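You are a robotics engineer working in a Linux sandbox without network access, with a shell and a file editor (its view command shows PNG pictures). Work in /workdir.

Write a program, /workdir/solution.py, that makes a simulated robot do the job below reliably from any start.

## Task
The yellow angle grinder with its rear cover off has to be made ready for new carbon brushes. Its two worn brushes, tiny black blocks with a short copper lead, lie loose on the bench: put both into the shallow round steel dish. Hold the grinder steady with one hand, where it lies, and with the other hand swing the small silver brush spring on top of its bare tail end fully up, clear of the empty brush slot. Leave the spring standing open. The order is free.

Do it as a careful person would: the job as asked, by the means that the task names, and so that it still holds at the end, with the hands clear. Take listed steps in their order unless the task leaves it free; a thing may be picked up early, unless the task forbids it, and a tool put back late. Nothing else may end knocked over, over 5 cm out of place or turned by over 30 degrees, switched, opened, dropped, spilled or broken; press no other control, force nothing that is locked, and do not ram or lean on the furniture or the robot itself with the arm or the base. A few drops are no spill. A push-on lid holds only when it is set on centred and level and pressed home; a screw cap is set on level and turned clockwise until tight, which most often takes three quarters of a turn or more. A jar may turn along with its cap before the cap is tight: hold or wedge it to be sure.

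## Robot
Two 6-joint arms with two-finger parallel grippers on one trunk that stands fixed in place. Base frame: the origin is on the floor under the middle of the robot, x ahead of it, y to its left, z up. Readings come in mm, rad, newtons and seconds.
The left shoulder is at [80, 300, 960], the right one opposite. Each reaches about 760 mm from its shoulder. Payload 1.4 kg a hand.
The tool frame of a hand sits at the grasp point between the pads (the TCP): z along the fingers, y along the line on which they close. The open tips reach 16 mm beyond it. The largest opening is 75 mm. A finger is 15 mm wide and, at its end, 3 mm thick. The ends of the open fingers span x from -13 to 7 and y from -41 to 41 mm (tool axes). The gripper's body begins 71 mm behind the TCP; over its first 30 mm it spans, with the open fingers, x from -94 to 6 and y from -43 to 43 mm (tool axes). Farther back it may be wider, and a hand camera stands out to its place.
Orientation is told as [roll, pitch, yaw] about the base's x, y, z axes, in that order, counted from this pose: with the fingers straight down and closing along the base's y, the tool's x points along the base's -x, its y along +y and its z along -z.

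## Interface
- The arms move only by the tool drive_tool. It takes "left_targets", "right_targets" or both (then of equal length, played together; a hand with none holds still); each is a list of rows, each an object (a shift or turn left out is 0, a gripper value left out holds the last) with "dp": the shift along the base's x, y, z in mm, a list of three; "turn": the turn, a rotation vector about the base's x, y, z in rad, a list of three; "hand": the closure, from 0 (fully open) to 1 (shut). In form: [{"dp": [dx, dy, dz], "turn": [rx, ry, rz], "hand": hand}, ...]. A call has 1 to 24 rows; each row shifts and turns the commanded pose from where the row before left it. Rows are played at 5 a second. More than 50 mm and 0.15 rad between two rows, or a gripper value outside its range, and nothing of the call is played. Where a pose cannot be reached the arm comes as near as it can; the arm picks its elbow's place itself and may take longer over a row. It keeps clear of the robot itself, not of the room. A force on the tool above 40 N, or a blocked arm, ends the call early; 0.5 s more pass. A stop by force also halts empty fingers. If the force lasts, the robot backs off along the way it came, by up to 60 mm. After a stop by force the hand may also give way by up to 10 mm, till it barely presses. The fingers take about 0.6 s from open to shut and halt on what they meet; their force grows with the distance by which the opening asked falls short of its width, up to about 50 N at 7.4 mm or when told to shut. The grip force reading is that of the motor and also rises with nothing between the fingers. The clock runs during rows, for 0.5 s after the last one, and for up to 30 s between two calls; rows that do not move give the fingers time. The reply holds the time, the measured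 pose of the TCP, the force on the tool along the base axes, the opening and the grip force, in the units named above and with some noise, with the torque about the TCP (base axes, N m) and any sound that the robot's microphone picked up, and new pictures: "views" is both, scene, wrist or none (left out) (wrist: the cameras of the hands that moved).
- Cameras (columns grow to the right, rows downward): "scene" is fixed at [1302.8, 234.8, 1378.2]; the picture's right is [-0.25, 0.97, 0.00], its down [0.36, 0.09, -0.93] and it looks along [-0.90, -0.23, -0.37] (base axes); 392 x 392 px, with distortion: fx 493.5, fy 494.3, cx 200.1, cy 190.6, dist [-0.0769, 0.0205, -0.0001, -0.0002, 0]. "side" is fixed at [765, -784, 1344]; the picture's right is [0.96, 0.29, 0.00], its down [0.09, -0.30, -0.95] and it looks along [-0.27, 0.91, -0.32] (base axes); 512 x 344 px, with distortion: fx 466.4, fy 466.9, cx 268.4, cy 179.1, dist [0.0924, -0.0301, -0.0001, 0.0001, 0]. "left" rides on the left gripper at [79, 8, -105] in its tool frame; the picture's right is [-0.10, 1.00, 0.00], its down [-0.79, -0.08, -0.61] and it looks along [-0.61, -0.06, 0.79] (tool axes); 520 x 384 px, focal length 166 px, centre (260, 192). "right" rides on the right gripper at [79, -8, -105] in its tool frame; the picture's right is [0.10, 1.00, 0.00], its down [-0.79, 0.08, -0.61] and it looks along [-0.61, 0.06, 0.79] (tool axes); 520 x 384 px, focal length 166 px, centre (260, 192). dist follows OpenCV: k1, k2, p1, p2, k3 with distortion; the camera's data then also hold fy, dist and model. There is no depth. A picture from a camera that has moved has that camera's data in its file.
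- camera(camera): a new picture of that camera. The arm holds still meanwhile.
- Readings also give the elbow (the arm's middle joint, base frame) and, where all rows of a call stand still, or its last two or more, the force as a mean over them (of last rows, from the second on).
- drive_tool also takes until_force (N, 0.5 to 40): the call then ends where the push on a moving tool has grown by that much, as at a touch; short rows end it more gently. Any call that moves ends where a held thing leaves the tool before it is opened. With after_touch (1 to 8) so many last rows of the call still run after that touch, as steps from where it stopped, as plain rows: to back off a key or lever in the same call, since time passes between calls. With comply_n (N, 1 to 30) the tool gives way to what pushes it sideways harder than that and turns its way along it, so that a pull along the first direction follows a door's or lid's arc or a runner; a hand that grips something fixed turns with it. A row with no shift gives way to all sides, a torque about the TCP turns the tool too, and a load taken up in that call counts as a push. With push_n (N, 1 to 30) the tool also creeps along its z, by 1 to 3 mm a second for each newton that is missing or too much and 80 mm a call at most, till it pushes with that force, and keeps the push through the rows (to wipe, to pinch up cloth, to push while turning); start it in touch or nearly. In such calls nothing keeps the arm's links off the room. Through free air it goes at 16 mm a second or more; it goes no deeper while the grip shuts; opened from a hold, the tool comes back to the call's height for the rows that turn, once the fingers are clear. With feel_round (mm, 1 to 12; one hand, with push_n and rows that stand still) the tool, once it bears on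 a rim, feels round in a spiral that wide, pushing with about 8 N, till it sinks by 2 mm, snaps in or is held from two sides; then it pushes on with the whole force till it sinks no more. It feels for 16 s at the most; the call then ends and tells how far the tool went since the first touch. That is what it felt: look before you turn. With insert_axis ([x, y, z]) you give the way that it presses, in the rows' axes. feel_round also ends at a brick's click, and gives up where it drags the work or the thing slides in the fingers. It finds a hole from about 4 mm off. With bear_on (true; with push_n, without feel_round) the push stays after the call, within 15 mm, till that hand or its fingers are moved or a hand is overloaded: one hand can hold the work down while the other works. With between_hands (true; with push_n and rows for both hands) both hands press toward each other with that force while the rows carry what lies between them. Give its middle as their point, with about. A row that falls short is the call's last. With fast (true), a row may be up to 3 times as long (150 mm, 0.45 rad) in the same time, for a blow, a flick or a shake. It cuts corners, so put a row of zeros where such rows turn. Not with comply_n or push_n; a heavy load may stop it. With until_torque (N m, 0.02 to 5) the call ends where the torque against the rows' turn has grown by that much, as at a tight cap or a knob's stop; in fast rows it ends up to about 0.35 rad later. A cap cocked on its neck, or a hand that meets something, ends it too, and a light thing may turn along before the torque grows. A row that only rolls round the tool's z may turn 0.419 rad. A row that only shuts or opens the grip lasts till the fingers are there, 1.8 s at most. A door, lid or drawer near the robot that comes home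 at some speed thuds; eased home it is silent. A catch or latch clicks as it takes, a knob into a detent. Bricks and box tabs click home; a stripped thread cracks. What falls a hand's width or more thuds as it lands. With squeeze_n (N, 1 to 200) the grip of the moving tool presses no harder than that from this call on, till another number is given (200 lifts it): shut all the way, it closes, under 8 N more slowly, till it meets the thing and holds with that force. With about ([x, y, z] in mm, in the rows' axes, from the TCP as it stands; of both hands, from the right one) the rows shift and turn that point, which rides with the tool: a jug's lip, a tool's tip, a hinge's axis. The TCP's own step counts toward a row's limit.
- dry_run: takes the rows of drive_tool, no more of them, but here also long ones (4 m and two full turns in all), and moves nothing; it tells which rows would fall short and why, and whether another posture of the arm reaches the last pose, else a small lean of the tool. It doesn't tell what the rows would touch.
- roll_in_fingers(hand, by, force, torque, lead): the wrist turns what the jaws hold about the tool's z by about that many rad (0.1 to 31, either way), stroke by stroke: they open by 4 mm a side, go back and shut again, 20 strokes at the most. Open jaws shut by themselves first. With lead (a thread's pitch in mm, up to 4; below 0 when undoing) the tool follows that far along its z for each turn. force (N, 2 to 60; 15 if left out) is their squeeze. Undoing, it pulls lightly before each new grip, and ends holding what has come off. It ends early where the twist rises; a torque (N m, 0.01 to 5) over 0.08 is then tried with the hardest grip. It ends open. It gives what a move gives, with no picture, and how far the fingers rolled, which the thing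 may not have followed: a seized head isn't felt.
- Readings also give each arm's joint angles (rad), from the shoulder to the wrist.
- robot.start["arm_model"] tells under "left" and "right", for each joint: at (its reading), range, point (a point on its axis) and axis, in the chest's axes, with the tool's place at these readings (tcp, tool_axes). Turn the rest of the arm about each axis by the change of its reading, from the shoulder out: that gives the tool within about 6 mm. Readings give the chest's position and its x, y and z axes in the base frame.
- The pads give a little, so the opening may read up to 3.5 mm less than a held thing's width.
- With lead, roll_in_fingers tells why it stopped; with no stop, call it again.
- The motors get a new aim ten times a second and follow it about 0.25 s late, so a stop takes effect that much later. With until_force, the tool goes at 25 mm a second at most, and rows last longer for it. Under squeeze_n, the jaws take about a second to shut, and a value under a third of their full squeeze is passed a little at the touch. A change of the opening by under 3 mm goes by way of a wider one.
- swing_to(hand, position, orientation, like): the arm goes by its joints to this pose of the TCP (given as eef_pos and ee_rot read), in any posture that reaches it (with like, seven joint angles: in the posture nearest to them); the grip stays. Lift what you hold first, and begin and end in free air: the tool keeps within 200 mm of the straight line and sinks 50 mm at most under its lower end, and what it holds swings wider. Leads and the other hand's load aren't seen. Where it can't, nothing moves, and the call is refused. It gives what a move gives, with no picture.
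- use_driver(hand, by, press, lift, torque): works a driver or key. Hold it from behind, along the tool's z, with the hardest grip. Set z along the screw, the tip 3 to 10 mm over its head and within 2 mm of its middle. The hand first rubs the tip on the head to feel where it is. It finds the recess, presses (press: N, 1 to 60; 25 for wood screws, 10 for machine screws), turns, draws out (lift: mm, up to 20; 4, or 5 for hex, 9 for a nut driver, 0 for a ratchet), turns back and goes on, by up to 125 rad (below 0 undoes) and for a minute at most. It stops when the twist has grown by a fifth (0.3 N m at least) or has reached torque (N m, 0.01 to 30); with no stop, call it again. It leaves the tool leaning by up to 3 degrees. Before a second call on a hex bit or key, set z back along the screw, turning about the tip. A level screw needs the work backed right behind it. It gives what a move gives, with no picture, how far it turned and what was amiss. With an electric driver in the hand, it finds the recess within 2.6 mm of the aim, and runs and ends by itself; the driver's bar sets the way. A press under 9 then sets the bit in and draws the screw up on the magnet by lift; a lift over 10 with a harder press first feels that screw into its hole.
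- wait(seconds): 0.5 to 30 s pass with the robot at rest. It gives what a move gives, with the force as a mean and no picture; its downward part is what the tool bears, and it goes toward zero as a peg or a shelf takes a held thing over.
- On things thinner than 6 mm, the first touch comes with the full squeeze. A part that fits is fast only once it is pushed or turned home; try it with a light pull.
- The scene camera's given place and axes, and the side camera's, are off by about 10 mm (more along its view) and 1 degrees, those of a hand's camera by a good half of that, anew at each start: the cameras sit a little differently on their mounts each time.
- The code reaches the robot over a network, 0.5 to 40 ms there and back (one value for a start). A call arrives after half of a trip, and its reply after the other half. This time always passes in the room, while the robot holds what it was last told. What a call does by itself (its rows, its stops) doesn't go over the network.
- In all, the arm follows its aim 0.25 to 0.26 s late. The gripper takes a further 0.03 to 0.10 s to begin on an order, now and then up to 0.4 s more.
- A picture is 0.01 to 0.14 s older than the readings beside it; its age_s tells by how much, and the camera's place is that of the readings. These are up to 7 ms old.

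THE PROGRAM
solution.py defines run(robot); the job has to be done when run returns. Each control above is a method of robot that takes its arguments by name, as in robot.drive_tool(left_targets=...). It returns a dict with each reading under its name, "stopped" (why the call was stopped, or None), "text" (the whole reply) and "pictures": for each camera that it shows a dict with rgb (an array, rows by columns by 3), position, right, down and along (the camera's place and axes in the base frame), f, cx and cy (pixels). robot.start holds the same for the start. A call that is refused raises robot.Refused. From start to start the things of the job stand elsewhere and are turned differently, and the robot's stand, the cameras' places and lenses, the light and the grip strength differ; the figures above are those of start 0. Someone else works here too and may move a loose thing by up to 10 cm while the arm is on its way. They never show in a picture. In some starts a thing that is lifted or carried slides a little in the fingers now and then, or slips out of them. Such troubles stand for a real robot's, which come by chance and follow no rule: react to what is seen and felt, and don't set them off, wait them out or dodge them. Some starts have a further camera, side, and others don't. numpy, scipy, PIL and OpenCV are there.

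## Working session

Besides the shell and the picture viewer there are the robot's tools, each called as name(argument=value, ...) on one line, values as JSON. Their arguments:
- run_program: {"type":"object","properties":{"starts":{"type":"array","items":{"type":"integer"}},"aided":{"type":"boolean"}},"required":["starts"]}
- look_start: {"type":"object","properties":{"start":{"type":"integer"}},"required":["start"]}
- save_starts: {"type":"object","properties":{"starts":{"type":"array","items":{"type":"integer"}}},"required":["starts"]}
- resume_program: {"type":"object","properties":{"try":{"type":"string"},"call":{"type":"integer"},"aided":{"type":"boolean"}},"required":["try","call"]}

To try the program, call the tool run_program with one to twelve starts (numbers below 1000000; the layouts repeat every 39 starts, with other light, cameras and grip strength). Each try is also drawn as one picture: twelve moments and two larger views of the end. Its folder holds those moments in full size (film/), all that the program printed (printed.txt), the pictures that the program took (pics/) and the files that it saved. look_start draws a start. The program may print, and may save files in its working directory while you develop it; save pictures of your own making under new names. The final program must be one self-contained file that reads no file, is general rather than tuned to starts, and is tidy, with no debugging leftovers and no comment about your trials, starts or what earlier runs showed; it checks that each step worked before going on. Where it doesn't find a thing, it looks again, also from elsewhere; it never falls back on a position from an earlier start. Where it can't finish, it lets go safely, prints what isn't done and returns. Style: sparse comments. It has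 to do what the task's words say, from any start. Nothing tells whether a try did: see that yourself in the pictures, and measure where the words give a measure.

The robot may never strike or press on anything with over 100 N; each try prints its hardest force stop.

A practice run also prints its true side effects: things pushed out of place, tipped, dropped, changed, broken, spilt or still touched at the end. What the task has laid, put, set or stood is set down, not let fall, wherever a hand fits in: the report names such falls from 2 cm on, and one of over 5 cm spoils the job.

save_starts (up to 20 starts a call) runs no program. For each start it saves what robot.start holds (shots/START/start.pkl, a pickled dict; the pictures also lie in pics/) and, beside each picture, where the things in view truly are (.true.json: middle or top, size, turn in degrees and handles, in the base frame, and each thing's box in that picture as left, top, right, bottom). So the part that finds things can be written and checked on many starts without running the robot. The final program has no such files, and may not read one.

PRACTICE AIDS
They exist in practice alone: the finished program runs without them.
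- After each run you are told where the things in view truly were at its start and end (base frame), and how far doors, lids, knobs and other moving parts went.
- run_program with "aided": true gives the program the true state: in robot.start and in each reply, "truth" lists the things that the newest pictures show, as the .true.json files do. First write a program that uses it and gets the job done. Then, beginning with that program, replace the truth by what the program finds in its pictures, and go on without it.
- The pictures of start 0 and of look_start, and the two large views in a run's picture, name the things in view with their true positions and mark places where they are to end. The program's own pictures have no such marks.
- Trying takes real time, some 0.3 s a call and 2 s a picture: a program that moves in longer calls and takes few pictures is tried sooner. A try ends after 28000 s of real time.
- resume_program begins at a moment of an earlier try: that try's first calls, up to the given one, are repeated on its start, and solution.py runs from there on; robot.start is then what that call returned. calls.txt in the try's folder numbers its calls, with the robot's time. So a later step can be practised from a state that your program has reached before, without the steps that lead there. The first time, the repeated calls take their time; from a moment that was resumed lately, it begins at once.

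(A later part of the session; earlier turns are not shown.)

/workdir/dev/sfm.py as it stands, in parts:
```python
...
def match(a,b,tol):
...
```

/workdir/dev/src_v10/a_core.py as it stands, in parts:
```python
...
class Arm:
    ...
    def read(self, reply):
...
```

run_program(starts=[677,716,755,489])

```text
start 677: the program ran to its end; ended at 895 s after 575 calls; force stops 0; side effects: none; picture: runs/098_start677/film.png
truly, at the start (base frame, mm): worn carbon brush middle [787.0, -50.0, 927.0], turned 13.0 degrees; steel parts dish middle [720.0, 68.0, 941.0], turned 4.0 degrees; used carbon brush middle [700.0, -76.0, 927.0], turned -90.0 degrees; angle grinder middle [581.0, 182.0, 959.0], turned 0.0 degrees; worn grinding disc middle [580.0, 298.0, 938.0], turned -90.0 degrees; cover screw middle [569.0, -408.0, 923.0], turned -140.0 degrees; disc guard middle [590.0, 269.0, 940.0], turned to -0.0 degrees (shut -40.0, open 40.0); rear cover middle [580.0, -241.0, 950.0], turned 1.0 degrees; spindle lock button middle [570.0, 257.0, 1002.0], slid to -0.0 (shut 0.0, open 4.0); solder spool middle [559.0, 442.0, 938.0], turned -90.0 degrees; grinder switch middle [615.0, 171.0, 963.0], slid to -0.0 (shut 0.0, open 12.0); cross-head screwdriver middle [569.0, -63.0, 928.0], turned -66.0 degrees; grinder cord middle [679.0, -331.0, 929.0]; tape lock slider middle [649.0, 434.0, 937.0], slid to 0.0 (shut 0.0, open 6.0); tape hook middle [653.0, 448.0, 937.0], slid to -0.0 (shut 0.0, open 48.0); tape measure middle [685.0, 431.0, 937.0], turned -87.0 degrees
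truly, at the end (base frame, mm): worn carbon brush middle [750.0, 52.0, 937.0], turned -18.0 degrees; steel parts dish middle [720.0, 68.0, 941.0], turned 4.0 degrees; used carbon brush middle [691.0, 76.0, 937.0], turned 126.0 degrees; angle grinder middle [582.0, 182.0, 959.0], turned 2.0 degrees; spindle lock button middle [570.0, 256.0, 1002.0], slid to -0.0 (shut 0.0, open 4.0); guard clamp lever middle [558.0, 320.0, 955.0], turned to -0.0 degrees (shut 0.0, open 70.0); rear cover middle [580.0, -240.0, 950.0], turned 3.0 degrees; worn grinding disc middle [579.0, 297.0, 938.0], turned -89.0 degrees; disc guard middle [590.0, 269.0, 940.0], turned to -0.0 degrees (shut -40.0, open 40.0); solder spool middle [559.0, 442.0, 938.0], turned -90.0 degrees; grinder switch middle [617.0, 171.0, 963.0], slid to -0.0 (shut 0.0, open 12.0); cross-head screwdriver middle [569.0, -62.0, 928.0], turned -67.0 degrees; grinder cord middle [680.0, -330.0, 929.0]; tape lock slider middle [649.0, 434.0, 937.0], slid to 0.0 (shut 0.0, open 6.0); tape hook middle [653.0, 448.0, 937.0], slid to -0.0 (shut 0.0, open 48.0); tape measure middle [685.0, 431.0, 937.0], turned -87.0 degrees
truly, parts that move: disc guard turns from -40 (shut) to 40 (open) degrees: -0 at the start, -0 to -0 on the way, -0 at the end; spindle lock button slides from 0 (shut) to 4 (open) mm: -0 at the start, -0 to -0 on the way, -0 at the end; grinder switch slides from 0 (shut) to 12 (open) mm: -0 at the start, -0 to -0 on the way, -0 at the end; tape lock slider slides from 0 (shut) to 6 (open) mm: 0 at the start, 0 to 0 on the way, 0 at the end; tape hook slides from 0 (shut) to 48 (open) mm: -0 at the start, -0 to -0 on the way, -0 at the end; guard clamp lever turns from 0 (shut) to 70 (open) degrees: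 -0 at the start, -0 to -0 on the way, -0 at the end; brush box flap turns from 0 (shut) to 130 (open) degrees: -0 at the start, -0 to -0 on the way, -0 at the end; upper brush spring turns from 0 (shut) to 80 (open) degrees: 0 at the start, 0 to 80 on the way, 80 at the end
drags 4 leads 8 pinches 8 shut 3.5 5.1 0.0 4.1 releases 2 hold 57.6 pushes 21 9 watch 8 67 80 79
[call 94: stopped in row 5 (right hand): the held thing left the tool;

start 716: the program ran to its end; ended at 805 s after 517 calls; force stops 0; side effects: none; picture: runs/098_start716/film.png
truly, at the start (base frame, mm): worn carbon brush middle [787.0, -50.0, 927.0], turned 13.0 degrees; steel parts dish middle [720.0, 68.0, 941.0], turned 4.0 degrees; used carbon brush middle [700.0, -76.0, 927.0], turned -90.0 degrees; angle grinder middle [581.0, 182.0, 959.0], turned 0.0 degrees; worn grinding disc middle [580.0, 298.0, 938.0], turned -90.0 degrees; disc guard middle [590.0, 269.0, 940.0], turned to -0.0 degrees (shut -40.0, open 40.0); rear cover middle [580.0, -241.0, 950.0], turned 1.0 degrees; spindle lock button middle [570.0, 257.0, 1002.0], slid to -0.0 (shut 0.0, open 4.0); solder spool middle [559.0, 442.0, 938.0], turned -90.0 degrees; grinder switch middle [615.0, 171.0, 963.0], slid to -0.0 (shut 0.0, open 12.0); cross-head screwdriver middle [569.0, -63.0, 928.0], turned -66.0 degrees; grinder cord middle [679.0, -331.0, 929.0]; tape lock slider middle [649.0, 434.0, 937.0], slid to 0.0 (shut 0.0, open 6.0); tape hook middle [653.0, 448.0, 937.0], slid to -0.0 (shut 0.0, open 48.0); tape measure middle [685.0, 431.0, 937.0], turned -87.0 degrees; steel rod middle [703.0, -457.0, 923.0], turned -96.0 degrees
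truly, at the end (base frame, mm): worn carbon brush middle [739.0, 18.0, 937.0], turned 26.0 degrees; steel parts dish middle [720.0, 65.0, 941.0], turned -1.0 degrees; used carbon brush middle [732.0, 64.0, 937.0], turned -92.0 degrees; angle grinder middle [581.0, 182.0, 959.0], turned 0.0 degrees; spindle lock button middle [571.0, 257.0, 1002.0], slid to -0.0 (shut 0.0, open 4.0); guard clamp lever middle [561.0, 321.0, 955.0], turned to -0.0 degrees (shut 0.0, open 70.0); rear cover middle [586.0, -244.0, 950.0], turned 5.0 degrees; worn grinding disc middle [581.0, 298.0, 938.0], turned -91.0 degrees; disc guard middle [591.0, 268.0, 940.0], turned to 0.0 degrees (shut -40.0, open 40.0); solder spool middle [559.0, 442.0, 938.0], turned -90.0 degrees; grinder switch middle [615.0, 170.0, 963.0], slid to -0.0 (shut 0.0, open 12.0); cross-head screwdriver middle [569.0, -62.0, 928.0], turned -67.0 degrees; grinder cord middle [680.0, -329.0, 928.0]; tape lock slider middle [649.0, 434.0, 937.0], slid to 0.0 (shut 0.0, open 6.0); tape hook middle [653.0, 448.0, 937.0], slid to -0.0 (shut 0.0, open 48.0); tape measure middle [685.0, 431.0, 937.0], turned -87.0 degrees
truly, parts that move: disc guard turns from -40 (shut) to 40 (open) degrees: -0 at the start, -0 to -0 on the way, 0 at the end; spindle lock button slides from 0 (shut) to 4 (open) mm: -0 at the start, -0 to -0 on the way, -0 at the end; grinder switch slides from 0 (shut) to 12 (open) mm: -0 at the start, -0 to -0 on the way, -0 at the end; tape lock slider slides from 0 (shut) to 6 (open) mm: 0 at the start, 0 to 0 on the way, 0 at the end; tape hook slides from 0 (shut) to 48 (open) mm: -0 at the start, -0 to -0 on the way, -0 at the end; guard clamp lever turns from 0 (shut) to 70 (open) degrees: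 -0 at the start, -0 to -0 on the way, -0 at the end; brush box flap turns from 0 (shut) to 130 (open) degrees: -0 at the start, -0 to -0 on the way, -0 at the end; upper brush spring turns from 0 (shut) to 80 (open) degrees: 0 at the start, 0 to 80 on the way, 80 at the end
drags 6 leads 9 pinches 9 shut 6.3 0.0 6.1 releases 2 hold 57.5 pushes 20 watch 5 82 82

start 755: the program ran to its end; ended at 827 s after 545 calls; force stops 0; side effects: none; picture: runs/098_start755/film.png
truly, at the start (base frame, mm): worn carbon brush middle [787.0, -50.0, 927.0], turned 13.0 degrees; steel parts dish middle [720.0, 68.0, 941.0], turned 4.0 degrees; used carbon brush middle [700.0, -76.0, 927.0], turned -90.0 degrees; angle grinder middle [581.0, 182.0, 959.0], turned 0.0 degrees; guard clamp lever middle [559.0, 321.0, 955.0], turned to -0.0 degrees (shut 0.0, open 70.0); worn grinding disc middle [580.0, 298.0, 938.0], turned -90.0 degrees; disc guard middle [590.0, 269.0, 940.0], turned to -0.0 degrees (shut -40.0, open 40.0); rear cover middle [580.0, -241.0, 950.0], turned 1.0 degrees; spindle lock button middle [570.0, 257.0, 1002.0], slid to -0.0 (shut 0.0, open 4.0); solder spool middle [559.0, 442.0, 938.0], turned -90.0 degrees; grinder switch middle [615.0, 171.0, 963.0], slid to -0.0 (shut 0.0, open 12.0); cross-head screwdriver middle [569.0, -63.0, 928.0], turned -66.0 degrees; grinder cord middle [679.0, -331.0, 929.0]; tape lock slider middle [649.0, 434.0, 937.0], slid to 0.0 (shut 0.0, open 6.0); tape hook middle [653.0, 448.0, 937.0], slid to -0.0 (shut 0.0, open 48.0); tape measure middle [685.0, 431.0, 937.0], turned -87.0 degrees
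truly, at the end (base frame, mm): worn carbon brush middle [763.0, 37.0, 939.0], turned 104.0 degrees; steel parts dish middle [720.0, 67.0, 941.0], turned 2.0 degrees; used carbon brush middle [733.0, 93.0, 937.0], turned -67.0 degrees; angle grinder middle [581.0, 182.0, 959.0], turned 0.0 degrees; spindle lock button middle [570.0, 257.0, 1002.0], slid to -0.0 (shut 0.0, open 4.0); guard clamp lever middle [559.0, 321.0, 955.0], turned to -0.0 degrees (shut 0.0, open 70.0); rear cover middle [580.0, -240.0, 950.0], turned 3.0 degrees; worn grinding disc middle [580.0, 298.0, 938.0], turned -90.0 degrees; disc guard middle [590.0, 269.0, 940.0], turned to 0.0 degrees (shut -40.0, open 40.0); solder spool middle [559.0, 442.0, 938.0], turned -90.0 degrees; grinder switch middle [616.0, 171.0, 963.0], slid to -0.0 (shut 0.0, open 12.0); cross-head screwdriver middle [569.0, -62.0, 928.0], turned -67.0 degrees; grinder cord middle [679.0, -330.0, 928.0]; tape lock slider middle [649.0, 434.0, 937.0], slid to 0.0 (shut 0.0, open 6.0); tape hook middle [653.0, 448.0, 937.0], slid to -0.0 (shut 0.0, open 48.0); tape measure middle [685.0, 431.0, 937.0], turned -87.0 degrees
truly, parts that move: guard clamp lever turns from 0 (shut) to 70 (open) degrees: -0 at the start, -0 to -0 on the way, -0 at the end; disc guard turns from -40 (shut) to 40 (open) degrees: -0 at the start, -0 to -0 on the way, 0 at the end; spindle lock button slides from 0 (shut) to 4 (open) mm: -0 at the start, -0 to -0 on the way, -0 at the end; grinder switch slides from 0 (shut) to 12 (open) mm: -0 at the start, -0 to -0 on the way, -0 at the end; tape lock slider slides from 0 (shut) to 6 (open) mm: 0 at the start, 0 to 0 on the way, 0 at the end; tape hook slides from 0 (shut) to 48 (open) mm: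 -0 at the start, -0 to -0 on the way, -0 at the end; brush box flap turns from 0 (shut) to 130 (open) degrees: -0 at the start, -0 to -0 on the way, -0 at the end; upper brush spring turns from 0 (shut) to 80 (open) degrees: 0 at the start, 0 to 80 on the way, 80 at the end
drags 7 leads 9 pinches 9 shut 6.4 5.1 releases 2 hold 57.7 pushes 20 watch 5 81 80

start 489: the program ran to its end; ended at 437 s after 303 calls; force stops 0; side effects: none; picture: runs/098_start489/film.png
truly, at the start (base frame, mm): worn carbon brush middle [790.0, -69.0, 927.0], turned -113.0 degrees; steel parts dish middle [715.0, 30.0, 941.0], turned -90.0 degrees; used carbon brush middle [700.0, -126.0, 927.0], turned -90.0 degrees; angle grinder middle [581.0, 132.0, 959.0], turned 0.0 degrees; solder spool middle [559.0, 392.0, 938.0], turned -90.0 degrees; rear cover middle [580.0, -291.0, 950.0], turned 1.0 degrees; worn grinding disc middle [580.0, 248.0, 938.0], turned -90.0 degrees; disc guard middle [590.0, 219.0, 940.0], turned to -0.0 degrees (shut -40.0, open 40.0); spindle lock button middle [570.0, 207.0, 1002.0], slid to -0.0 (shut 0.0, open 4.0); cover screw middle [569.0, -458.0, 923.0], turned -140.0 degrees; cross-head screwdriver middle [569.0, -113.0, 928.0], turned -66.0 degrees; grinder switch middle [615.0, 121.0, 963.0], slid to -0.0 (shut 0.0, open 12.0); grinder cord middle [679.0, -381.0, 929.0]; tape measure middle [685.0, 381.0, 937.0], turned -87.0 degrees; soldering gun middle [637.0, 607.0, 936.0], turned -103.0 degrees; side handle middle [514.0, 610.0, 941.0], turned 172.0 degrees
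truly, at the end (base frame, mm): worn carbon brush middle [725.0, 20.0, 937.0], turned -103.0 degrees; steel parts dish middle [715.0, 30.0, 941.0], turned -90.0 degrees; used carbon brush middle [706.0, 63.0, 937.0], turned 14.0 degrees; angle grinder middle [581.0, 132.0, 959.0], turned 1.0 degrees; spindle lock button middle [570.0, 207.0, 1002.0], slid to -0.0 (shut 0.0, open 4.0); rear cover middle [583.0, -293.0, 950.0], turned 6.0 degrees; guard clamp lever middle [559.0, 271.0, 955.0], turned to -0.0 degrees (shut 0.0, open 70.0); solder spool middle [559.0, 392.0, 938.0], turned -90.0 degrees; worn grinding disc middle [580.0, 248.0, 938.0], turned -89.0 degrees; disc guard middle [590.0, 219.0, 940.0], turned to 0.0 degrees (shut -40.0, open 40.0); cross-head screwdriver middle [569.0, -112.0, 928.0], turned -67.0 degrees; tape lock slider middle [649.0, 384.0, 937.0], slid to 0.0 (shut 0.0, open 6.0); tape hook middle [653.0, 398.0, 937.0], slid to -0.0 (shut 0.0, open 48.0); grinder switch middle [616.0, 121.0, 963.0], slid to -0.0 (shut 0.0, open 12.0); grinder cord middle [680.0, -379.0, 928.0]; tape measure middle [685.0, 381.0, 937.0], turned -87.0 degrees
truly, parts that move: disc guard turns from -40 (shut) to 40 (open) degrees: -0 at the start, -0 to -0 on the way, 0 at the end; spindle lock button slides from 0 (shut) to 4 (open) mm: -0 at the start, -0 to -0 on the way, -0 at the end; grinder switch slides from 0 (shut) to 12 (open) mm: -0 at the start, -0 to -0 on the way, -0 at the end; guard clamp lever turns from 0 (shut) to 70 (open) degrees: -0 at the start, -0 to -0 on the way, -0 at the end; tape lock slider slides from 0 (shut) to 6 (open) mm: 0 at the start, 0 to 0 on the way, 0 at the end; tape hook slides from 0 (shut) to 48 (open)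 mm: -0 at the start, -0 to -0 on the way, -0 at the end; brush box flap turns from 0 (shut) to 130 (open) degrees: -0 at the start, -0 to -0 on the way, -0 at the end; upper brush spring turns from 0 (shut) to 80 (open) degrees: 0 at the start, 0 to 80 on the way, 80 at the end
drags 0 leads 2 pinches 2 shut 6.7 3.4 releases 2 hold 57.2 pushes 28 watch 6 81 77
```

```bash
cd /workdir; for s in 677 716 755 489; do echo == $s; grep -v '^$' runs/098_start$s/dbg.txt | sed -n '/<brush1/,/<stow/p' | grep -v '^<\|drag cost' | sed 's/dish.*close/close/; s/dragged.*//; s/ bend.*//; s/False right//' | cut -c1-170; done
```

```text
== 677
pinch cost 0.30 lean 0.93 tilt -0.48 open 13
sight [-0.3  0.4  0.8] 1.10/1.55 sight [-0.1  0.3  1.3] 1.31/1.55 [-0.8  0.1 -0.1] [ 0.6  0.3 -0.5] shut 5.1 lifted 5.1
release cost 2.03 lean 1.14 tilt 0.61
dish [0. 4. 0.] 0.52 down [-0.9  0.9  0.6] 5.1
dish [2. 6. 0.] 0.83 0.37 [-35.   8. -24.] 0.09 [-65.   7. -23.] 
lead 0.26 [782. -49. 933.]  3 close 0.41 [ 8.3  4.7 -5.4] w [13.  0.  0.]
pinch cost 0.56 lean 1.24 tilt -0.90 open 12
sight [0.  0.1 0.2] 1.16/1.26 0.2 over [-0.3 -0.3  4.3] on [-1.2 -0.4  0.2] 2 
lead 1.00 [773. -56. 918.]  3 close 0.44 [-1.5  1.6  1.4] w [70.  0. 90.]
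pinch cost 1.21 lean 1.08 tilt -0.70 open 12
sight [-0.7  0.6  0.5] 1.11/1.19 2.4 0.8 over [0.1 0.2 7.6] on [-4.4  0.4  1. ] 4 
lead 1.00 [753. -67. 918.]  3 close 0.44 [-22.6  -8.4  11.5] w [14.  0.  0.]
pinch cost 0.15 lean 0.77 tilt -0.58 open 16
sight [-0.4  0.4  0.1] 0.95/1.55 sight [ 0.2 -0.1 -0. ] 0.99/1.55 [-0.   0.2 -0.2] [ 0.  -0.6  0.3] shut 0.0 lifted 15.9
lead 1.00 [731. -75. 918.]  3 close 0.43 [21.3 10.   2.1] w [343.   0.  90.]
pinch cost 1.15 lean 0.87 tilt -0.68 open 12
sight [-0.8  0.1 -0.1] 1.68/1.48 1.4 over [ 1.6 -0.9 15. ] on [-1.3 -2.   0.8] 4 
lead 1.00 [735. -78. 918.]  3 close 0.46 [-23.1 -16.1   2.1] w [346.   0.  90.]
pinch cost 0.71 lean 0.92 tilt -0.43 open 12
sight [-0.2  0.4  0.3] 1.66/1.55 1.3 over [ 2.8 -1.6 14.7] on [-2.2 -1.1 -0.3] 2 
lead 1.00 [ 694. -106.  918.]  3 close 0.50 [-22.5  -8.7   2.2] w [350.   0.  90.]
pinch cost 0.16 lean 0.78 tilt -0.00 open 22
sight [-0.2  0.1 -0.5] 0.90/1.55 sight [-0.   1.4 -0.1] 0.72/1.55 [ 3.9 -1.   1.9] [-0.6  0.4 -0.4] shut 4.1 lifted 4.1
release cost 2.45 lean 1.15 tilt -0.91
dish [ 0. -4.  2.] 0.70 down [-0.6  0.2 -2.4] 4.1
dish [ 0. -2.  0.] 0.70 0.39 [ 37. -16. -26.] 0.37 [-35.   5. -26.] <stow_brushes call 415>
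== 716
pinch cost 0.54 lean 1.18 tilt -0.92 open 13
sight [-0.   0.2  0.3] 1.60/1.55 0.7 over [-0.5 -0.1  8.2] on [-5.1 -1.7 -0. ] 1 
lead 1.00 [773. -59. 918.]  3 close 0.64 [17.  12.4 12.1] w [15.  0.  0.]
pinch cost 0.51 lean 1.18 tilt -0.92 open 12
sight [-0.1 -0.1 -0.2] 1.58/1.55 0.3 over [ 0.9 -1.6  9.4] on [-3.3 -3.1  0.5] 4 
lead 1.00 [772. -59. 918.]  3 close 0.51 [21.2 11.6  2.6] w [15. 60.  0.]
pinch cost 1.13 lean 1.18 tilt -0.84 open 12
sight [-0.4  0.5  0.4] 1.59/1.52 2.7 1.5 over [-2.  -0.4  4.8] on [-4.9 -0.5  0.4] 4 
lead 1.00 [775. -59. 918.]  3 close 0.52 [ 1.3  6.7 11.9] w [15.  0.  0.]
pinch cost 0.39 lean 1.19 tilt -0.85 open 12
sight [-0.1  0.3  0.4] 1.59/1.55 1.9 1.0 over [0.2 2.3 9.6] on [-1.1  2.1 -0.1] 3 
lead 1.00 [758. -64. 918.]  3 close 0.55 [-6.6  3.4 12.4] w [17.  0.  0.]
pinch cost 0.18 lean 1.08 tilt -0.68 open 19
sight [-0.8  0.4 -0.6] 1.52/1.55 sight [-0.5  0.2 -0.5] 1.27/1.55 [ 3.3 -1.3 -1.4] [ 0.3 -0.4  0.8] shut 0.0 lifted 19.1
lead 1.00 [752. -61. 918.]  3 close 0.47 [ 16.7 -16.4   1.8] w [340.   0. -90.]
pinch cost 1.09 lean 1.05 tilt -0.60 open 12
sight [-0.1 -0.1 -0.2] 1.25/1.55 1.6 0.5 over [-0.2 -0.2  8.8] on [-5.2 -0.9  0.7] 4 
lead 1.00 [749. -87. 918.]  3 close 0.52 [-20.6  -6.2   2.7] w [339.   0. -90.]
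pinch cost 0.62 lean 0.94 tilt -0.43 open 12
sight [0.  0.5 0.6] 1.22/1.55 1.4 over [ 2.   0.2 11.4] on [-2.3 -0.7  0.2] 2 
lead 1.00 [ 709. -103.  918.]  3 close 0.48 [-27.5  -6.7   3. ] w [342.   0. -90.]
pinch cost 0.08 lean 0.77 tilt -0.00 open 16
sight [-0.3  0.7 -0.2] 1.39/1.55 sight [1.6 1.2 7.7] 1.18/1.55 [-0.1  1.3  0.7] [-1.   0.3 -0.2] shut 6.1 lifted 6.6
release cost 2.08 lean 1.23 tilt -0.57
dish [-6. -2.  2.] 0.57 down [2.3 0.7 0.2] 6.5
dish [-2. -2.  2.] 0.79 0.49 [ 25. -52. -26.] 0.47 [ 15.  -8. -24.] <stow_brushes call 409>
== 755
pinch cost 0.54 lean 1.26 tilt -0.87 open 13
sight [-0.2 -0.  -0.2] 1.26/1.44 0.1 over [0.3 0.1 7.6] on [-0.9 -1.3 -0.3] 2 
lead 1.00 [773. -59. 918.]  3 close 0.55 [18.2 11.4 10.6] w [12.  0.  0.]
pinch cost 0.55 lean 1.26 tilt -0.88 open 12
sight [-0.  -0.4 -0.7] 1.17/1.55 -2.8 -1.2 over [ 0.8 -0.9  6.7] on [-1.2 -2.8 -0.1] 4 
lead 1.00 [773. -59. 918.]  3 close 0.50 [17.9 12.5 10.6] w [13.  0.  0.]
pinch cost 0.55 lean 1.18 tilt -0.93 open 13
sight [-0.1 -0.2 -0.4] 1.31/1.52 -1.6 -0.8 over [-0.5 -1.9  6.9] on [-2.7 -2.7 -1.2] 4 
lead 1.00 [773. -58. 918.]  3 close 0.47 [22.3 13.3  1. ] w [13. 60.  0.]
pinch cost 1.30 lean 1.20 tilt -0.84 open 12
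sight [ 0.1 -0.   0. ] 1.32/1.44 1.2 over [-0.2  0.1  7.2] on [-1.5 -0.4  0. ] 1 
lead 1.00 [778. -57. 918.]  3 close 0.49 [17.3 11.9  0.7] w [15. 60.  0.]
pinch cost 1.30 lean 1.20 tilt -0.84 open 12
sight [ 0.4 -0.5 -0.4] 1.27/1.49 1.3 over [ 0.6 -1.4  4.7] on [-1.3 -3.  -0.5] 4 
lead 1.00 [777. -57. 918.]  3 close 0.44 [16.8 10.8 -0. ] w [15. 60.  0.]
pinch cost 1.34 lean 1.19 tilt -0.83 open 12
sight [-0.  -0.1 -0.2] 1.35/1.47 2.7 0.5 over [-0.  -0.1  7.4] on [-3.1 -0.9 -0.4] 4 
lead 1.00 [775. -57. 918.]  3 close 0.48 [-24.6  -7.3   0.2] w [70.  0. 90.]
pinch cost 0.89 lean 1.02 tilt -0.51 open 12
sight [ 0.2 -0.5 -0.4] 1.17/1.29 1.9 1.4 over [0.1 0.2 8.7] on [-0.2  1.2  0.2] 3 
lead 1.00 [732. -76. 918.]  3 close 0.60 [-29.6 -10.   -0.2] w [314.   0. -90.]
pinch cost 0.30 lean 0.89 tilt -0.00 open 19
sight [-0.1  0.8 -0.2] 0.73/1.43 sight [-0.1  1.1 -0.1] 0.34/1.43 [ 0.4 -0.5  0.2] [0.8 0.2 0.2] shut 5.1 lifted 5.1
release cost 2.63 lean 1.07 tilt -0.87
dish [ 0.  2. -2.] 0.74 down [ 0.5 -1.1  0.1] 5.0
dish [ 0.  4. -2.] 0.78 0.39 [ 43. -24. -24.] 0.24 [ 20.  22. -24.] <stow_brushes call 438>
== 489
pinch cost 0.13 lean 1.15 tilt -0.90 open 12
sight [-0.1  0.1  0. ] 1.12/1.54 sight [-0.4  0.  -0.2] 1.13/1.54 [-0.3 -0.9  0.1] [-0.1 -1.1 -0. ] shut 3.4 lifted 3.4
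release cost 0.99 lean 1.14 tilt -0.72
dish [ 4.  2. -4.] 0.60 down [-0.8 -0.3 -1.4] 3.3
dish [0. 0. 0.] 0.69 0.45 [ 15. -16. -26.] 0.39 [ -2.  29. -26.] <stow_brushes call 176>
```

```bash
cd /workdir; cat > dev/u13.py <<'E'
import re,glob,numpy as np
rows=[]
for f in sorted(glob.glob('/workdir/runs/0[7-9]*/dbg.txt')+glob.glob('/workdir/runs/1*/dbg.txt')):
    L=[l for l in open(f).read().splitlines() if l.strip()];pose=plan=None
    for l in L:
        m=re.search(r'close \S+ \[.*?\] ([wu]) \[(.*?)\]',l)
        if m: pose=(m[1],[int(float(x)) for x in m[2].split()])
        m=re.match(r'pinch cost (\S+) lean (\S+) tilt (\S+) open (\S+) bend (\S+) gap \S+ \[(.*?)\] others (\d+)',l)
        if m: plan=[float(x) for x in m.groups()[:5]]+[float(x) for x in m[6].split()]+[int(m[7])]
        m=re.search(r'\[([^\]]*)\] shut (\S+) lifted (\S+)',l)
        if m and plan: rows.append((f[14:26],pose,plan,np.array([float(x) for x in m[1].split()]),float(m[2]),float(m[3])))
print(len(rows))
ok=lambda r:r[4]>1.2 and r[5]>1.2
for r in rows:
    if not ok(r): print('MISS',*r)
print('upright w, off-centre:')
for r in rows:
    if ok(r) and r[1][0]=='w' and r[1][1][1:]==[0,0] and abs(r[2][5])>2.6 and abs(r[2][7])<5: print(*r)
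print(sum(ok(r) and r[1][0]=='w' and r[1][1][1:]==[0,0] for r in rows))
E
python dev/u13.py; grep -v '^$' runs/098_start677/dbg.txt | head -9 | cut -c1-330
```

```text
map 917.8747459941093 [716.   66.  958.9] 0.6508866345093559 [586.1 116.6 972.9   0. ] 0.40735706386301734
<map_room call 60>
lead 0.40 [699. -85. 930.] False right 3 dish [ 2. -6.  2.] 0.38 [0.53 bulk 0.00 copper 0.15 block 0.98] gold 0.46 close 0.53 [-1.   1.8 -1.6] u [272.   0.   0.]
<brush0 call 74>
pinch cost 0.02 lean 0.71 tilt -0.61 open 13 bend 0.82 gap 15.6 [-2.6  0.  -2.2] others 0
sight [0.2 1.5 1. ] 1.00/1.55 sight [0.6 0.5 0.4] 1.27/1.55 [ 0.2 -0.8 -1. ] [ 0.9 -0.3 -0.5] shut 3.5 [call 94: stopped in row 5 (right hand): the held thing left the tool; the commanded pose is now the measured one] lifted 0.0
lead 1.00 [698. -83. 918.] False right 3 dish [0. 2. 0.] 0.42 [0.66 bulk 0.01 copper 0.18 block 0.98] gold 0.54 close 0.66 [5.2 3.2 1.8] u [249.  60.   0.]
<brush1 call 109>
pinch cost 0.30 lean 0.93 tilt -0.48 open 13 bend 0.47 gap 11.7 [13.5  2.8 -5.4] others 0Traceback (most recent call last):
  File "/workdir/dev/u13.py", line 11, in <module>
    if m and plan: rows.append((f[14:26],pose,plan,np.array([float(x) for x in m[1].split()]),float(m[2]),float(m[3])))
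                                                             ~~~~~^^^
ValueError: could not convert string to float: 'call'
```

```bash
cd /workdir; python - <<'E'
s=open('dev/u13.py').read()
s=s.replace("    for l in L:\n","    for l in L:\n        l=re.sub(r'\\[call.*?\\] ','',l)\n")
open('dev/u13.py','w').write(s)
E
python dev/u13.py
```

```text
170
MISS 072_start326 ('w', [14, 0, 0]) [0.54, 1.18, -0.92, 12.0, 0.42, 2.8, -1.3, 0.2, 0] [-0.7 -0.1 -1.4] 0.0 12.1
MISS 072_start326 ('w', [16, 0, 0]) [0.67, 1.28, -0.91, 15.0, 0.42, 4.1, -1.4, 1.4, 2] [-1.3 -1.8 -0.4] 0.3 14.9
MISS 072_start336 ('w', [87, 0, 0]) [0.01, 0.48, -0.31, 16.0, 0.92, -0.5, -0.2, -3.1, 8] [-0.3 -0.   1. ] 0.3 16.4
MISS 079_start365 None [0.72, 1.29, -0.88, 18.0, 0.5, 5.6, 1.1, 3.0, 0] [-0.6 -1.6 -0.9] 0.0 18.1
MISS 084_start365 None [0.19, 1.08, 0.73, 20.0, 0.64, 3.8, 0.4, 1.0, 0] [-1.3  0.9  0.1] 0.0 19.6
MISS 088_start369 ('w', [103, 0, 90]) [0.17, 0.53, 0.06, 12.0, 0.64, 4.8, -0.8, 1.9, 598] [-0.6  0.  -1.2] 0.0 11.8
MISS 090_start364 ('u', [274, 0, 0]) [0.03, 0.92, 0.65, 13.0, 0.75, 1.0, 0.1, -1.7, 2] [ 0.5  0.9 -0.3] 0.3 13.0
MISS 090_start364 ('w', [59, 0, 90]) [0.29, 0.76, 0.04, 16.0, 0.63, -4.6, 5.6, 9.7, 0] [0.6 0.4 0.7] 0.0 16.0
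MISS 097_start599 ('w', [11, 0, 0]) [0.12, 0.73, -0.59, 17.0, 0.65, -4.4, -1.4, 0.4, 0] [ 0.  -0.5 -0.7] 0.2 17.1
MISS 098_start677 ('u', [272, 0, 0]) [0.02, 0.71, -0.61, 13.0, 0.82, -2.6, 0.0, -2.2, 0] [ 0.9 -0.3 -0.5] 3.5 0.0
MISS 098_start677 ('w', [14, 0, 0]) [0.15, 0.77, -0.58, 16.0, 0.52, -4.6, -1.4, 0.5, 0] [ 0.  -0.6  0.3] 0.0 15.9
MISS 098_start716 ('w', [17, 0, 0]) [0.18, 1.08, -0.68, 19.0, 0.63, 4.1, -1.2, 1.2, 0] [ 0.3 -0.4  0.8] 0.0 19.1
upright w, off-centre:
071_start350 ('w', [117, 0, 0]) [0.04, 0.93, 0.78, 13.0, 0.76, -2.9, 0.1, -1.9, 68] [-0.4  0.2 -0.5] 3.6 3.6
072_start337 ('w', [237, 0, 0]) [0.02, 0.62, -0.38, 16.0, 0.85, -3.1, 0.0, -1.5, 569] [-1.  -0.5 -0.2] 7.0 6.9
073_start342 ('w', [40, 0, 0]) [0.03, 0.74, 0.42, 22.0, 0.76, -3.3, 0.4, -1.1, 287] [ 0.   1.1 -0.3] 4.6 4.6
075_start351 ('w', [169, 0, 0]) [0.01, 0.57, 0.01, 22.0, 0.89, -2.9, 0.1, -1.1, 17] [0.3 0.8 0.2] 4.7 4.7
085_start521 ('w', [12, 0, 0]) [0.11, 0.9, 0.67, 22.0, 0.64, 2.9, 1.3, 0.2, 0] [-0.9  1.  -0.5] 3.9 3.9
097_start389 ('w', [111, 0, 0]) [0.05, 0.92, 0.76, 13.0, 0.72, -3.5, 0.3, -0.9, 2] [0.3 0.3 0.6] 3.5 3.5
52
```

```bash
cd /workdir && cp -r src dev/src_v11 && ls src dev | head -100 && grep -n "def pinch_risk" -A45 src/f_brush.py
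```

```text
dev:
__pycache__
a.png
b.png
bm.py
build.py
cal3.pkl
cl
crop.py
cs.py
exp.py
feat.pkl
final_v7.py
fitk.py
free_055_start248.pkl
free_067_start363.pkl
free_067_start441.pkl
gf.py
hooks.py
kin.py
lib.py
m1.png
m2.png
mont.py
moves.pkl
nn.pkl
nn.py
o.py
o1.txt
o2.txt
off.pkl
off.py
pavg.npy
pinch.npy
plan1.pkl
plan1.py
plan2.pkl
plan2.py
pm.py
ps.py
pstat.py
scatter.json
sfm.py
sol.py
src_side
src_v1
src_v10
src_v11
src_v2
src_v3
src_v4
src_v5
src_v6
src_v7
src_v8
src_v9
summ.py
t1.py
t10.py
t100.py
t101.py
t102.py
t103.py
t104.py
t105.py
t106.py
t107.py
t108.py
t109.py
t11.py
t110.py
t111.py
t112.py
t113.py
t114.py
t115.py
t116.py
t12.py
t120.py
t121.py
t122.py
t123.py
t124.py
t125.py
t126.py
t127.py
t128.py
t129.py
t13.py
t130.py
t131.pkl
t131.py
t132.py
t14.py
t140.py
t141.py
t142.py
t143.py
t144.py
t145.py
17:def pinch_risk(brush, position, rotation, opening):
18-    """Roughly the chance that a pinch fails, for many tool poses and openings."""
19-    def in_tool(points):
20-        x, y, z = np.moveaxis((points - position[:, None]) @ rotation, -1, 0)
21-        slanted = np.interp(z, [-20, 0, 13, TIP_END], [33, 13, 7, TIP_HALF_WIDTH])
22-        return np.min([TIP_END - z, 6.7 - x, 0.9 * (x + slanted)], 0), np.abs(y), z
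23-
24-    half, tilt = opening[:, None] / 2, np.abs(rotation[:, 2, 1:2])
25-    # The terminal or the block has to lie well between the pads; a tilted hand gets at nothing that is low.
26-    depth, aside, _ = in_tool(brush.grips)
27-    low = np.interp(brush.grips[:, 2] - brush.floor, [2.5, 9], [1.6, 0.05])
28-    risk = (0.11 * np.logaddexp(0, 2 - depth) + 0.003 * aside ** 2 + low * tilt ** 2).min(1)
29-
30-    depth, aside, z = in_tool(brush.points)
31-    struck = (np.min([aside - half, half + 4 - aside, depth], 0) / 4 + 0.75).clip(0, 1)
32-    risk += 0.035 * (struck ** 2 * (TIP_END + 1 - z).clip(0, 6)).max(1)
33-    # A finger that closes onto a far end of the brush first tips it over.
34-    risk += 0.001 * ((depth / 5 + 1).clip(0, 1) * (aside - 5).clip(0) ** 2).max(1)
35-
36-    depth, aside, _ = in_tool(brush.others[::2])
37-    risk += 0.25 * np.log1p(((np.minimum(depth, half + 4 - aside) / 2 + 0.75).clip(0, 1).sum(1) / 15) ** 2)
38-
39-    corners = np.abs(rotation[:, 2, 0]) * TIP_HALF_WIDTH + tilt[:, 0] * (opening / 2 + FINGERTIP_THICKNESS)
40-    lowest = position[:, 2] + rotation[:, 2, 2] * (TIP_END - 0.5) - corners - brush.floor
41-    return risk + 0.02 * np.logaddexp(0, -lowest) ** 3
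42-
43-
44-def plan_pinch(rig, arm, brush):
45-    """The cost of the best pinch; where its pinch point goes, the tool's axes, and the opening to approach with."""
46-    def unpack(plans):
47-        return plans[:, :3], attitude(*plans[:, 3:6].T), plans[:, 6].clip(*PINCH_OPENINGS)
48-
49-    def cost(plans):
50-        target, rotation, opening = unpack(plans)
51-        position = target - rotation @ PINCH_POINT
52-        hover = hover_point(position, rotation)
53-        strain = np.maximum(*(rig.strain(arm, p, rotation, PINCH_OPENINGS[1], 18, 16) for p in (position, hover)))
54-        hidden = ~rig.room.in_sight(brush.terminal, hover + rotation @ arm.lens()[0])
55-        return pinch_risk(brush, position, rotation, opening) + 0.1 * strain + 0.3 * hidden
56-
57-    count, rng = 100000, rig.rng
58-    plans = np.c_[brush.grips[rng.integers(0, 2, count)] + rng.normal(0, 2, (count, 3)),
59-                  rig.angles(arm, brush.terminal, count), rng.uniform(*PINCH_OPENINGS, count)]
60-    target, rotation, _ = unpack(plans)
61-    position = target - rotation @ PINCH_POINT
62-    spheres = hand_spheres(arm, 0)[FINGER_SPHERES:]
```

```bash
cd /workdir && cat dev/u13.py && python dev/u13.py | tail -60
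```

```text
import re,glob,numpy as np
rows=[]
for f in sorted(glob.glob('/workdir/runs/0[7-9]*/dbg.txt')+glob.glob('/workdir/runs/1*/dbg.txt')):
    L=[l for l in open(f).read().splitlines() if l.strip()];pose=plan=None
    for l in L:
        l=re.sub(r'\[call.*?\] ','',l)
        m=re.search(r'close \S+ \[.*?\] ([wu]) \[(.*?)\]',l)
        if m: pose=(m[1],[int(float(x)) for x in m[2].split()])
        m=re.match(r'pinch cost (\S+) lean (\S+) tilt (\S+) open (\S+) bend (\S+) gap \S+ \[(.*?)\] others (\d+)',l)
        if m: plan=[float(x) for x in m.groups()[:5]]+[float(x) for x in m[6].split()]+[int(m[7])]
        m=re.search(r'\[([^\]]*)\] shut (\S+) lifted (\S+)',l)
        if m and plan: rows.append((f[14:26],pose,plan,np.array([float(x) for x in m[1].split()]),float(m[2]),float(m[3])))
print(len(rows))
ok=lambda r:r[4]>1.2 and r[5]>1.2
for r in rows:
    if not ok(r): print('MISS',*r)
print('upright w, off-centre:')
for r in rows:
    if ok(r) and r[1][0]=='w' and r[1][1][1:]==[0,0] and abs(r[2][5])>2.6 and abs(r[2][7])<5: print(*r)
print(sum(ok(r) and r[1][0]=='w' and r[1][1][1:]==[0,0] for r in rows))
170
MISS 072_start326 ('w', [14, 0, 0]) [0.54, 1.18, -0.92, 12.0, 0.42, 2.8, -1.3, 0.2, 0] [-0.7 -0.1 -1.4] 0.0 12.1
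MISS 072_start326 ('w', [16, 0, 0]) [0.67, 1.28, -0.91, 15.0, 0.42, 4.1, -1.4, 1.4, 2] [-1.3 -1.8 -0.4] 0.3 14.9
MISS 072_start336 ('w', [87, 0, 0]) [0.01, 0.48, -0.31, 16.0, 0.92, -0.5, -0.2, -3.1, 8] [-0.3 -0.   1. ] 0.3 16.4
MISS 079_start365 None [0.72, 1.29, -0.88, 18.0, 0.5, 5.6, 1.1, 3.0, 0] [-0.6 -1.6 -0.9] 0.0 18.1
MISS 084_start365 None [0.19, 1.08, 0.73, 20.0, 0.64, 3.8, 0.4, 1.0, 0] [-1.3  0.9  0.1] 0.0 19.6
MISS 088_start369 ('w', [103, 0, 90]) [0.17, 0.53, 0.06, 12.0, 0.64, 4.8, -0.8, 1.9, 598] [-0.6  0.  -1.2] 0.0 11.8
MISS 090_start364 ('u', [274, 0, 0]) [0.03, 0.92, 0.65, 13.0, 0.75, 1.0, 0.1, -1.7, 2] [ 0.5  0.9 -0.3] 0.3 13.0
MISS 090_start364 ('w', [59, 0, 90]) [0.29, 0.76, 0.04, 16.0, 0.63, -4.6, 5.6, 9.7, 0] [0.6 0.4 0.7] 0.0 16.0
MISS 097_start599 ('w', [11, 0, 0]) [0.12, 0.73, -0.59, 17.0, 0.65, -4.4, -1.4, 0.4, 0] [ 0.  -0.5 -0.7] 0.2 17.1
MISS 098_start677 ('u', [272, 0, 0]) [0.02, 0.71, -0.61, 13.0, 0.82, -2.6, 0.0, -2.2, 0] [ 0.9 -0.3 -0.5] 3.5 0.0
MISS 098_start677 ('w', [14, 0, 0]) [0.15, 0.77, -0.58, 16.0, 0.52, -4.6, -1.4, 0.5, 0] [ 0.  -0.6  0.3] 0.0 15.9
MISS 098_start716 ('w', [17, 0, 0]) [0.18, 1.08, -0.68, 19.0, 0.63, 4.1, -1.2, 1.2, 0] [ 0.3 -0.4  0.8] 0.0 19.1
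upright w, off-centre:
071_start350 ('w', [117, 0, 0]) [0.04, 0.93, 0.78, 13.0, 0.76, -2.9, 0.1, -1.9, 68] [-0.4  0.2 -0.5] 3.6 3.6
072_start337 ('w', [237, 0, 0]) [0.02, 0.62, -0.38, 16.0, 0.85, -3.1, 0.0, -1.5, 569] [-1.  -0.5 -0.2] 7.0 6.9
073_start342 ('w', [40, 0, 0]) [0.03, 0.74, 0.42, 22.0, 0.76, -3.3, 0.4, -1.1, 287] [ 0.   1.1 -0.3] 4.6 4.6
075_start351 ('w', [169, 0, 0]) [0.01, 0.57, 0.01, 22.0, 0.89, -2.9, 0.1, -1.1, 17] [0.3 0.8 0.2] 4.7 4.7
085_start521 ('w', [12, 0, 0]) [0.11, 0.9, 0.67, 22.0, 0.64, 2.9, 1.3, 0.2, 0] [-0.9  1.  -0.5] 3.9 3.9
097_start389 ('w', [111, 0, 0]) [0.05, 0.92, 0.76, 13.0, 0.72, -3.5, 0.3, -0.9, 2] [0.3 0.3 0.6] 3.5 3.5
52
```

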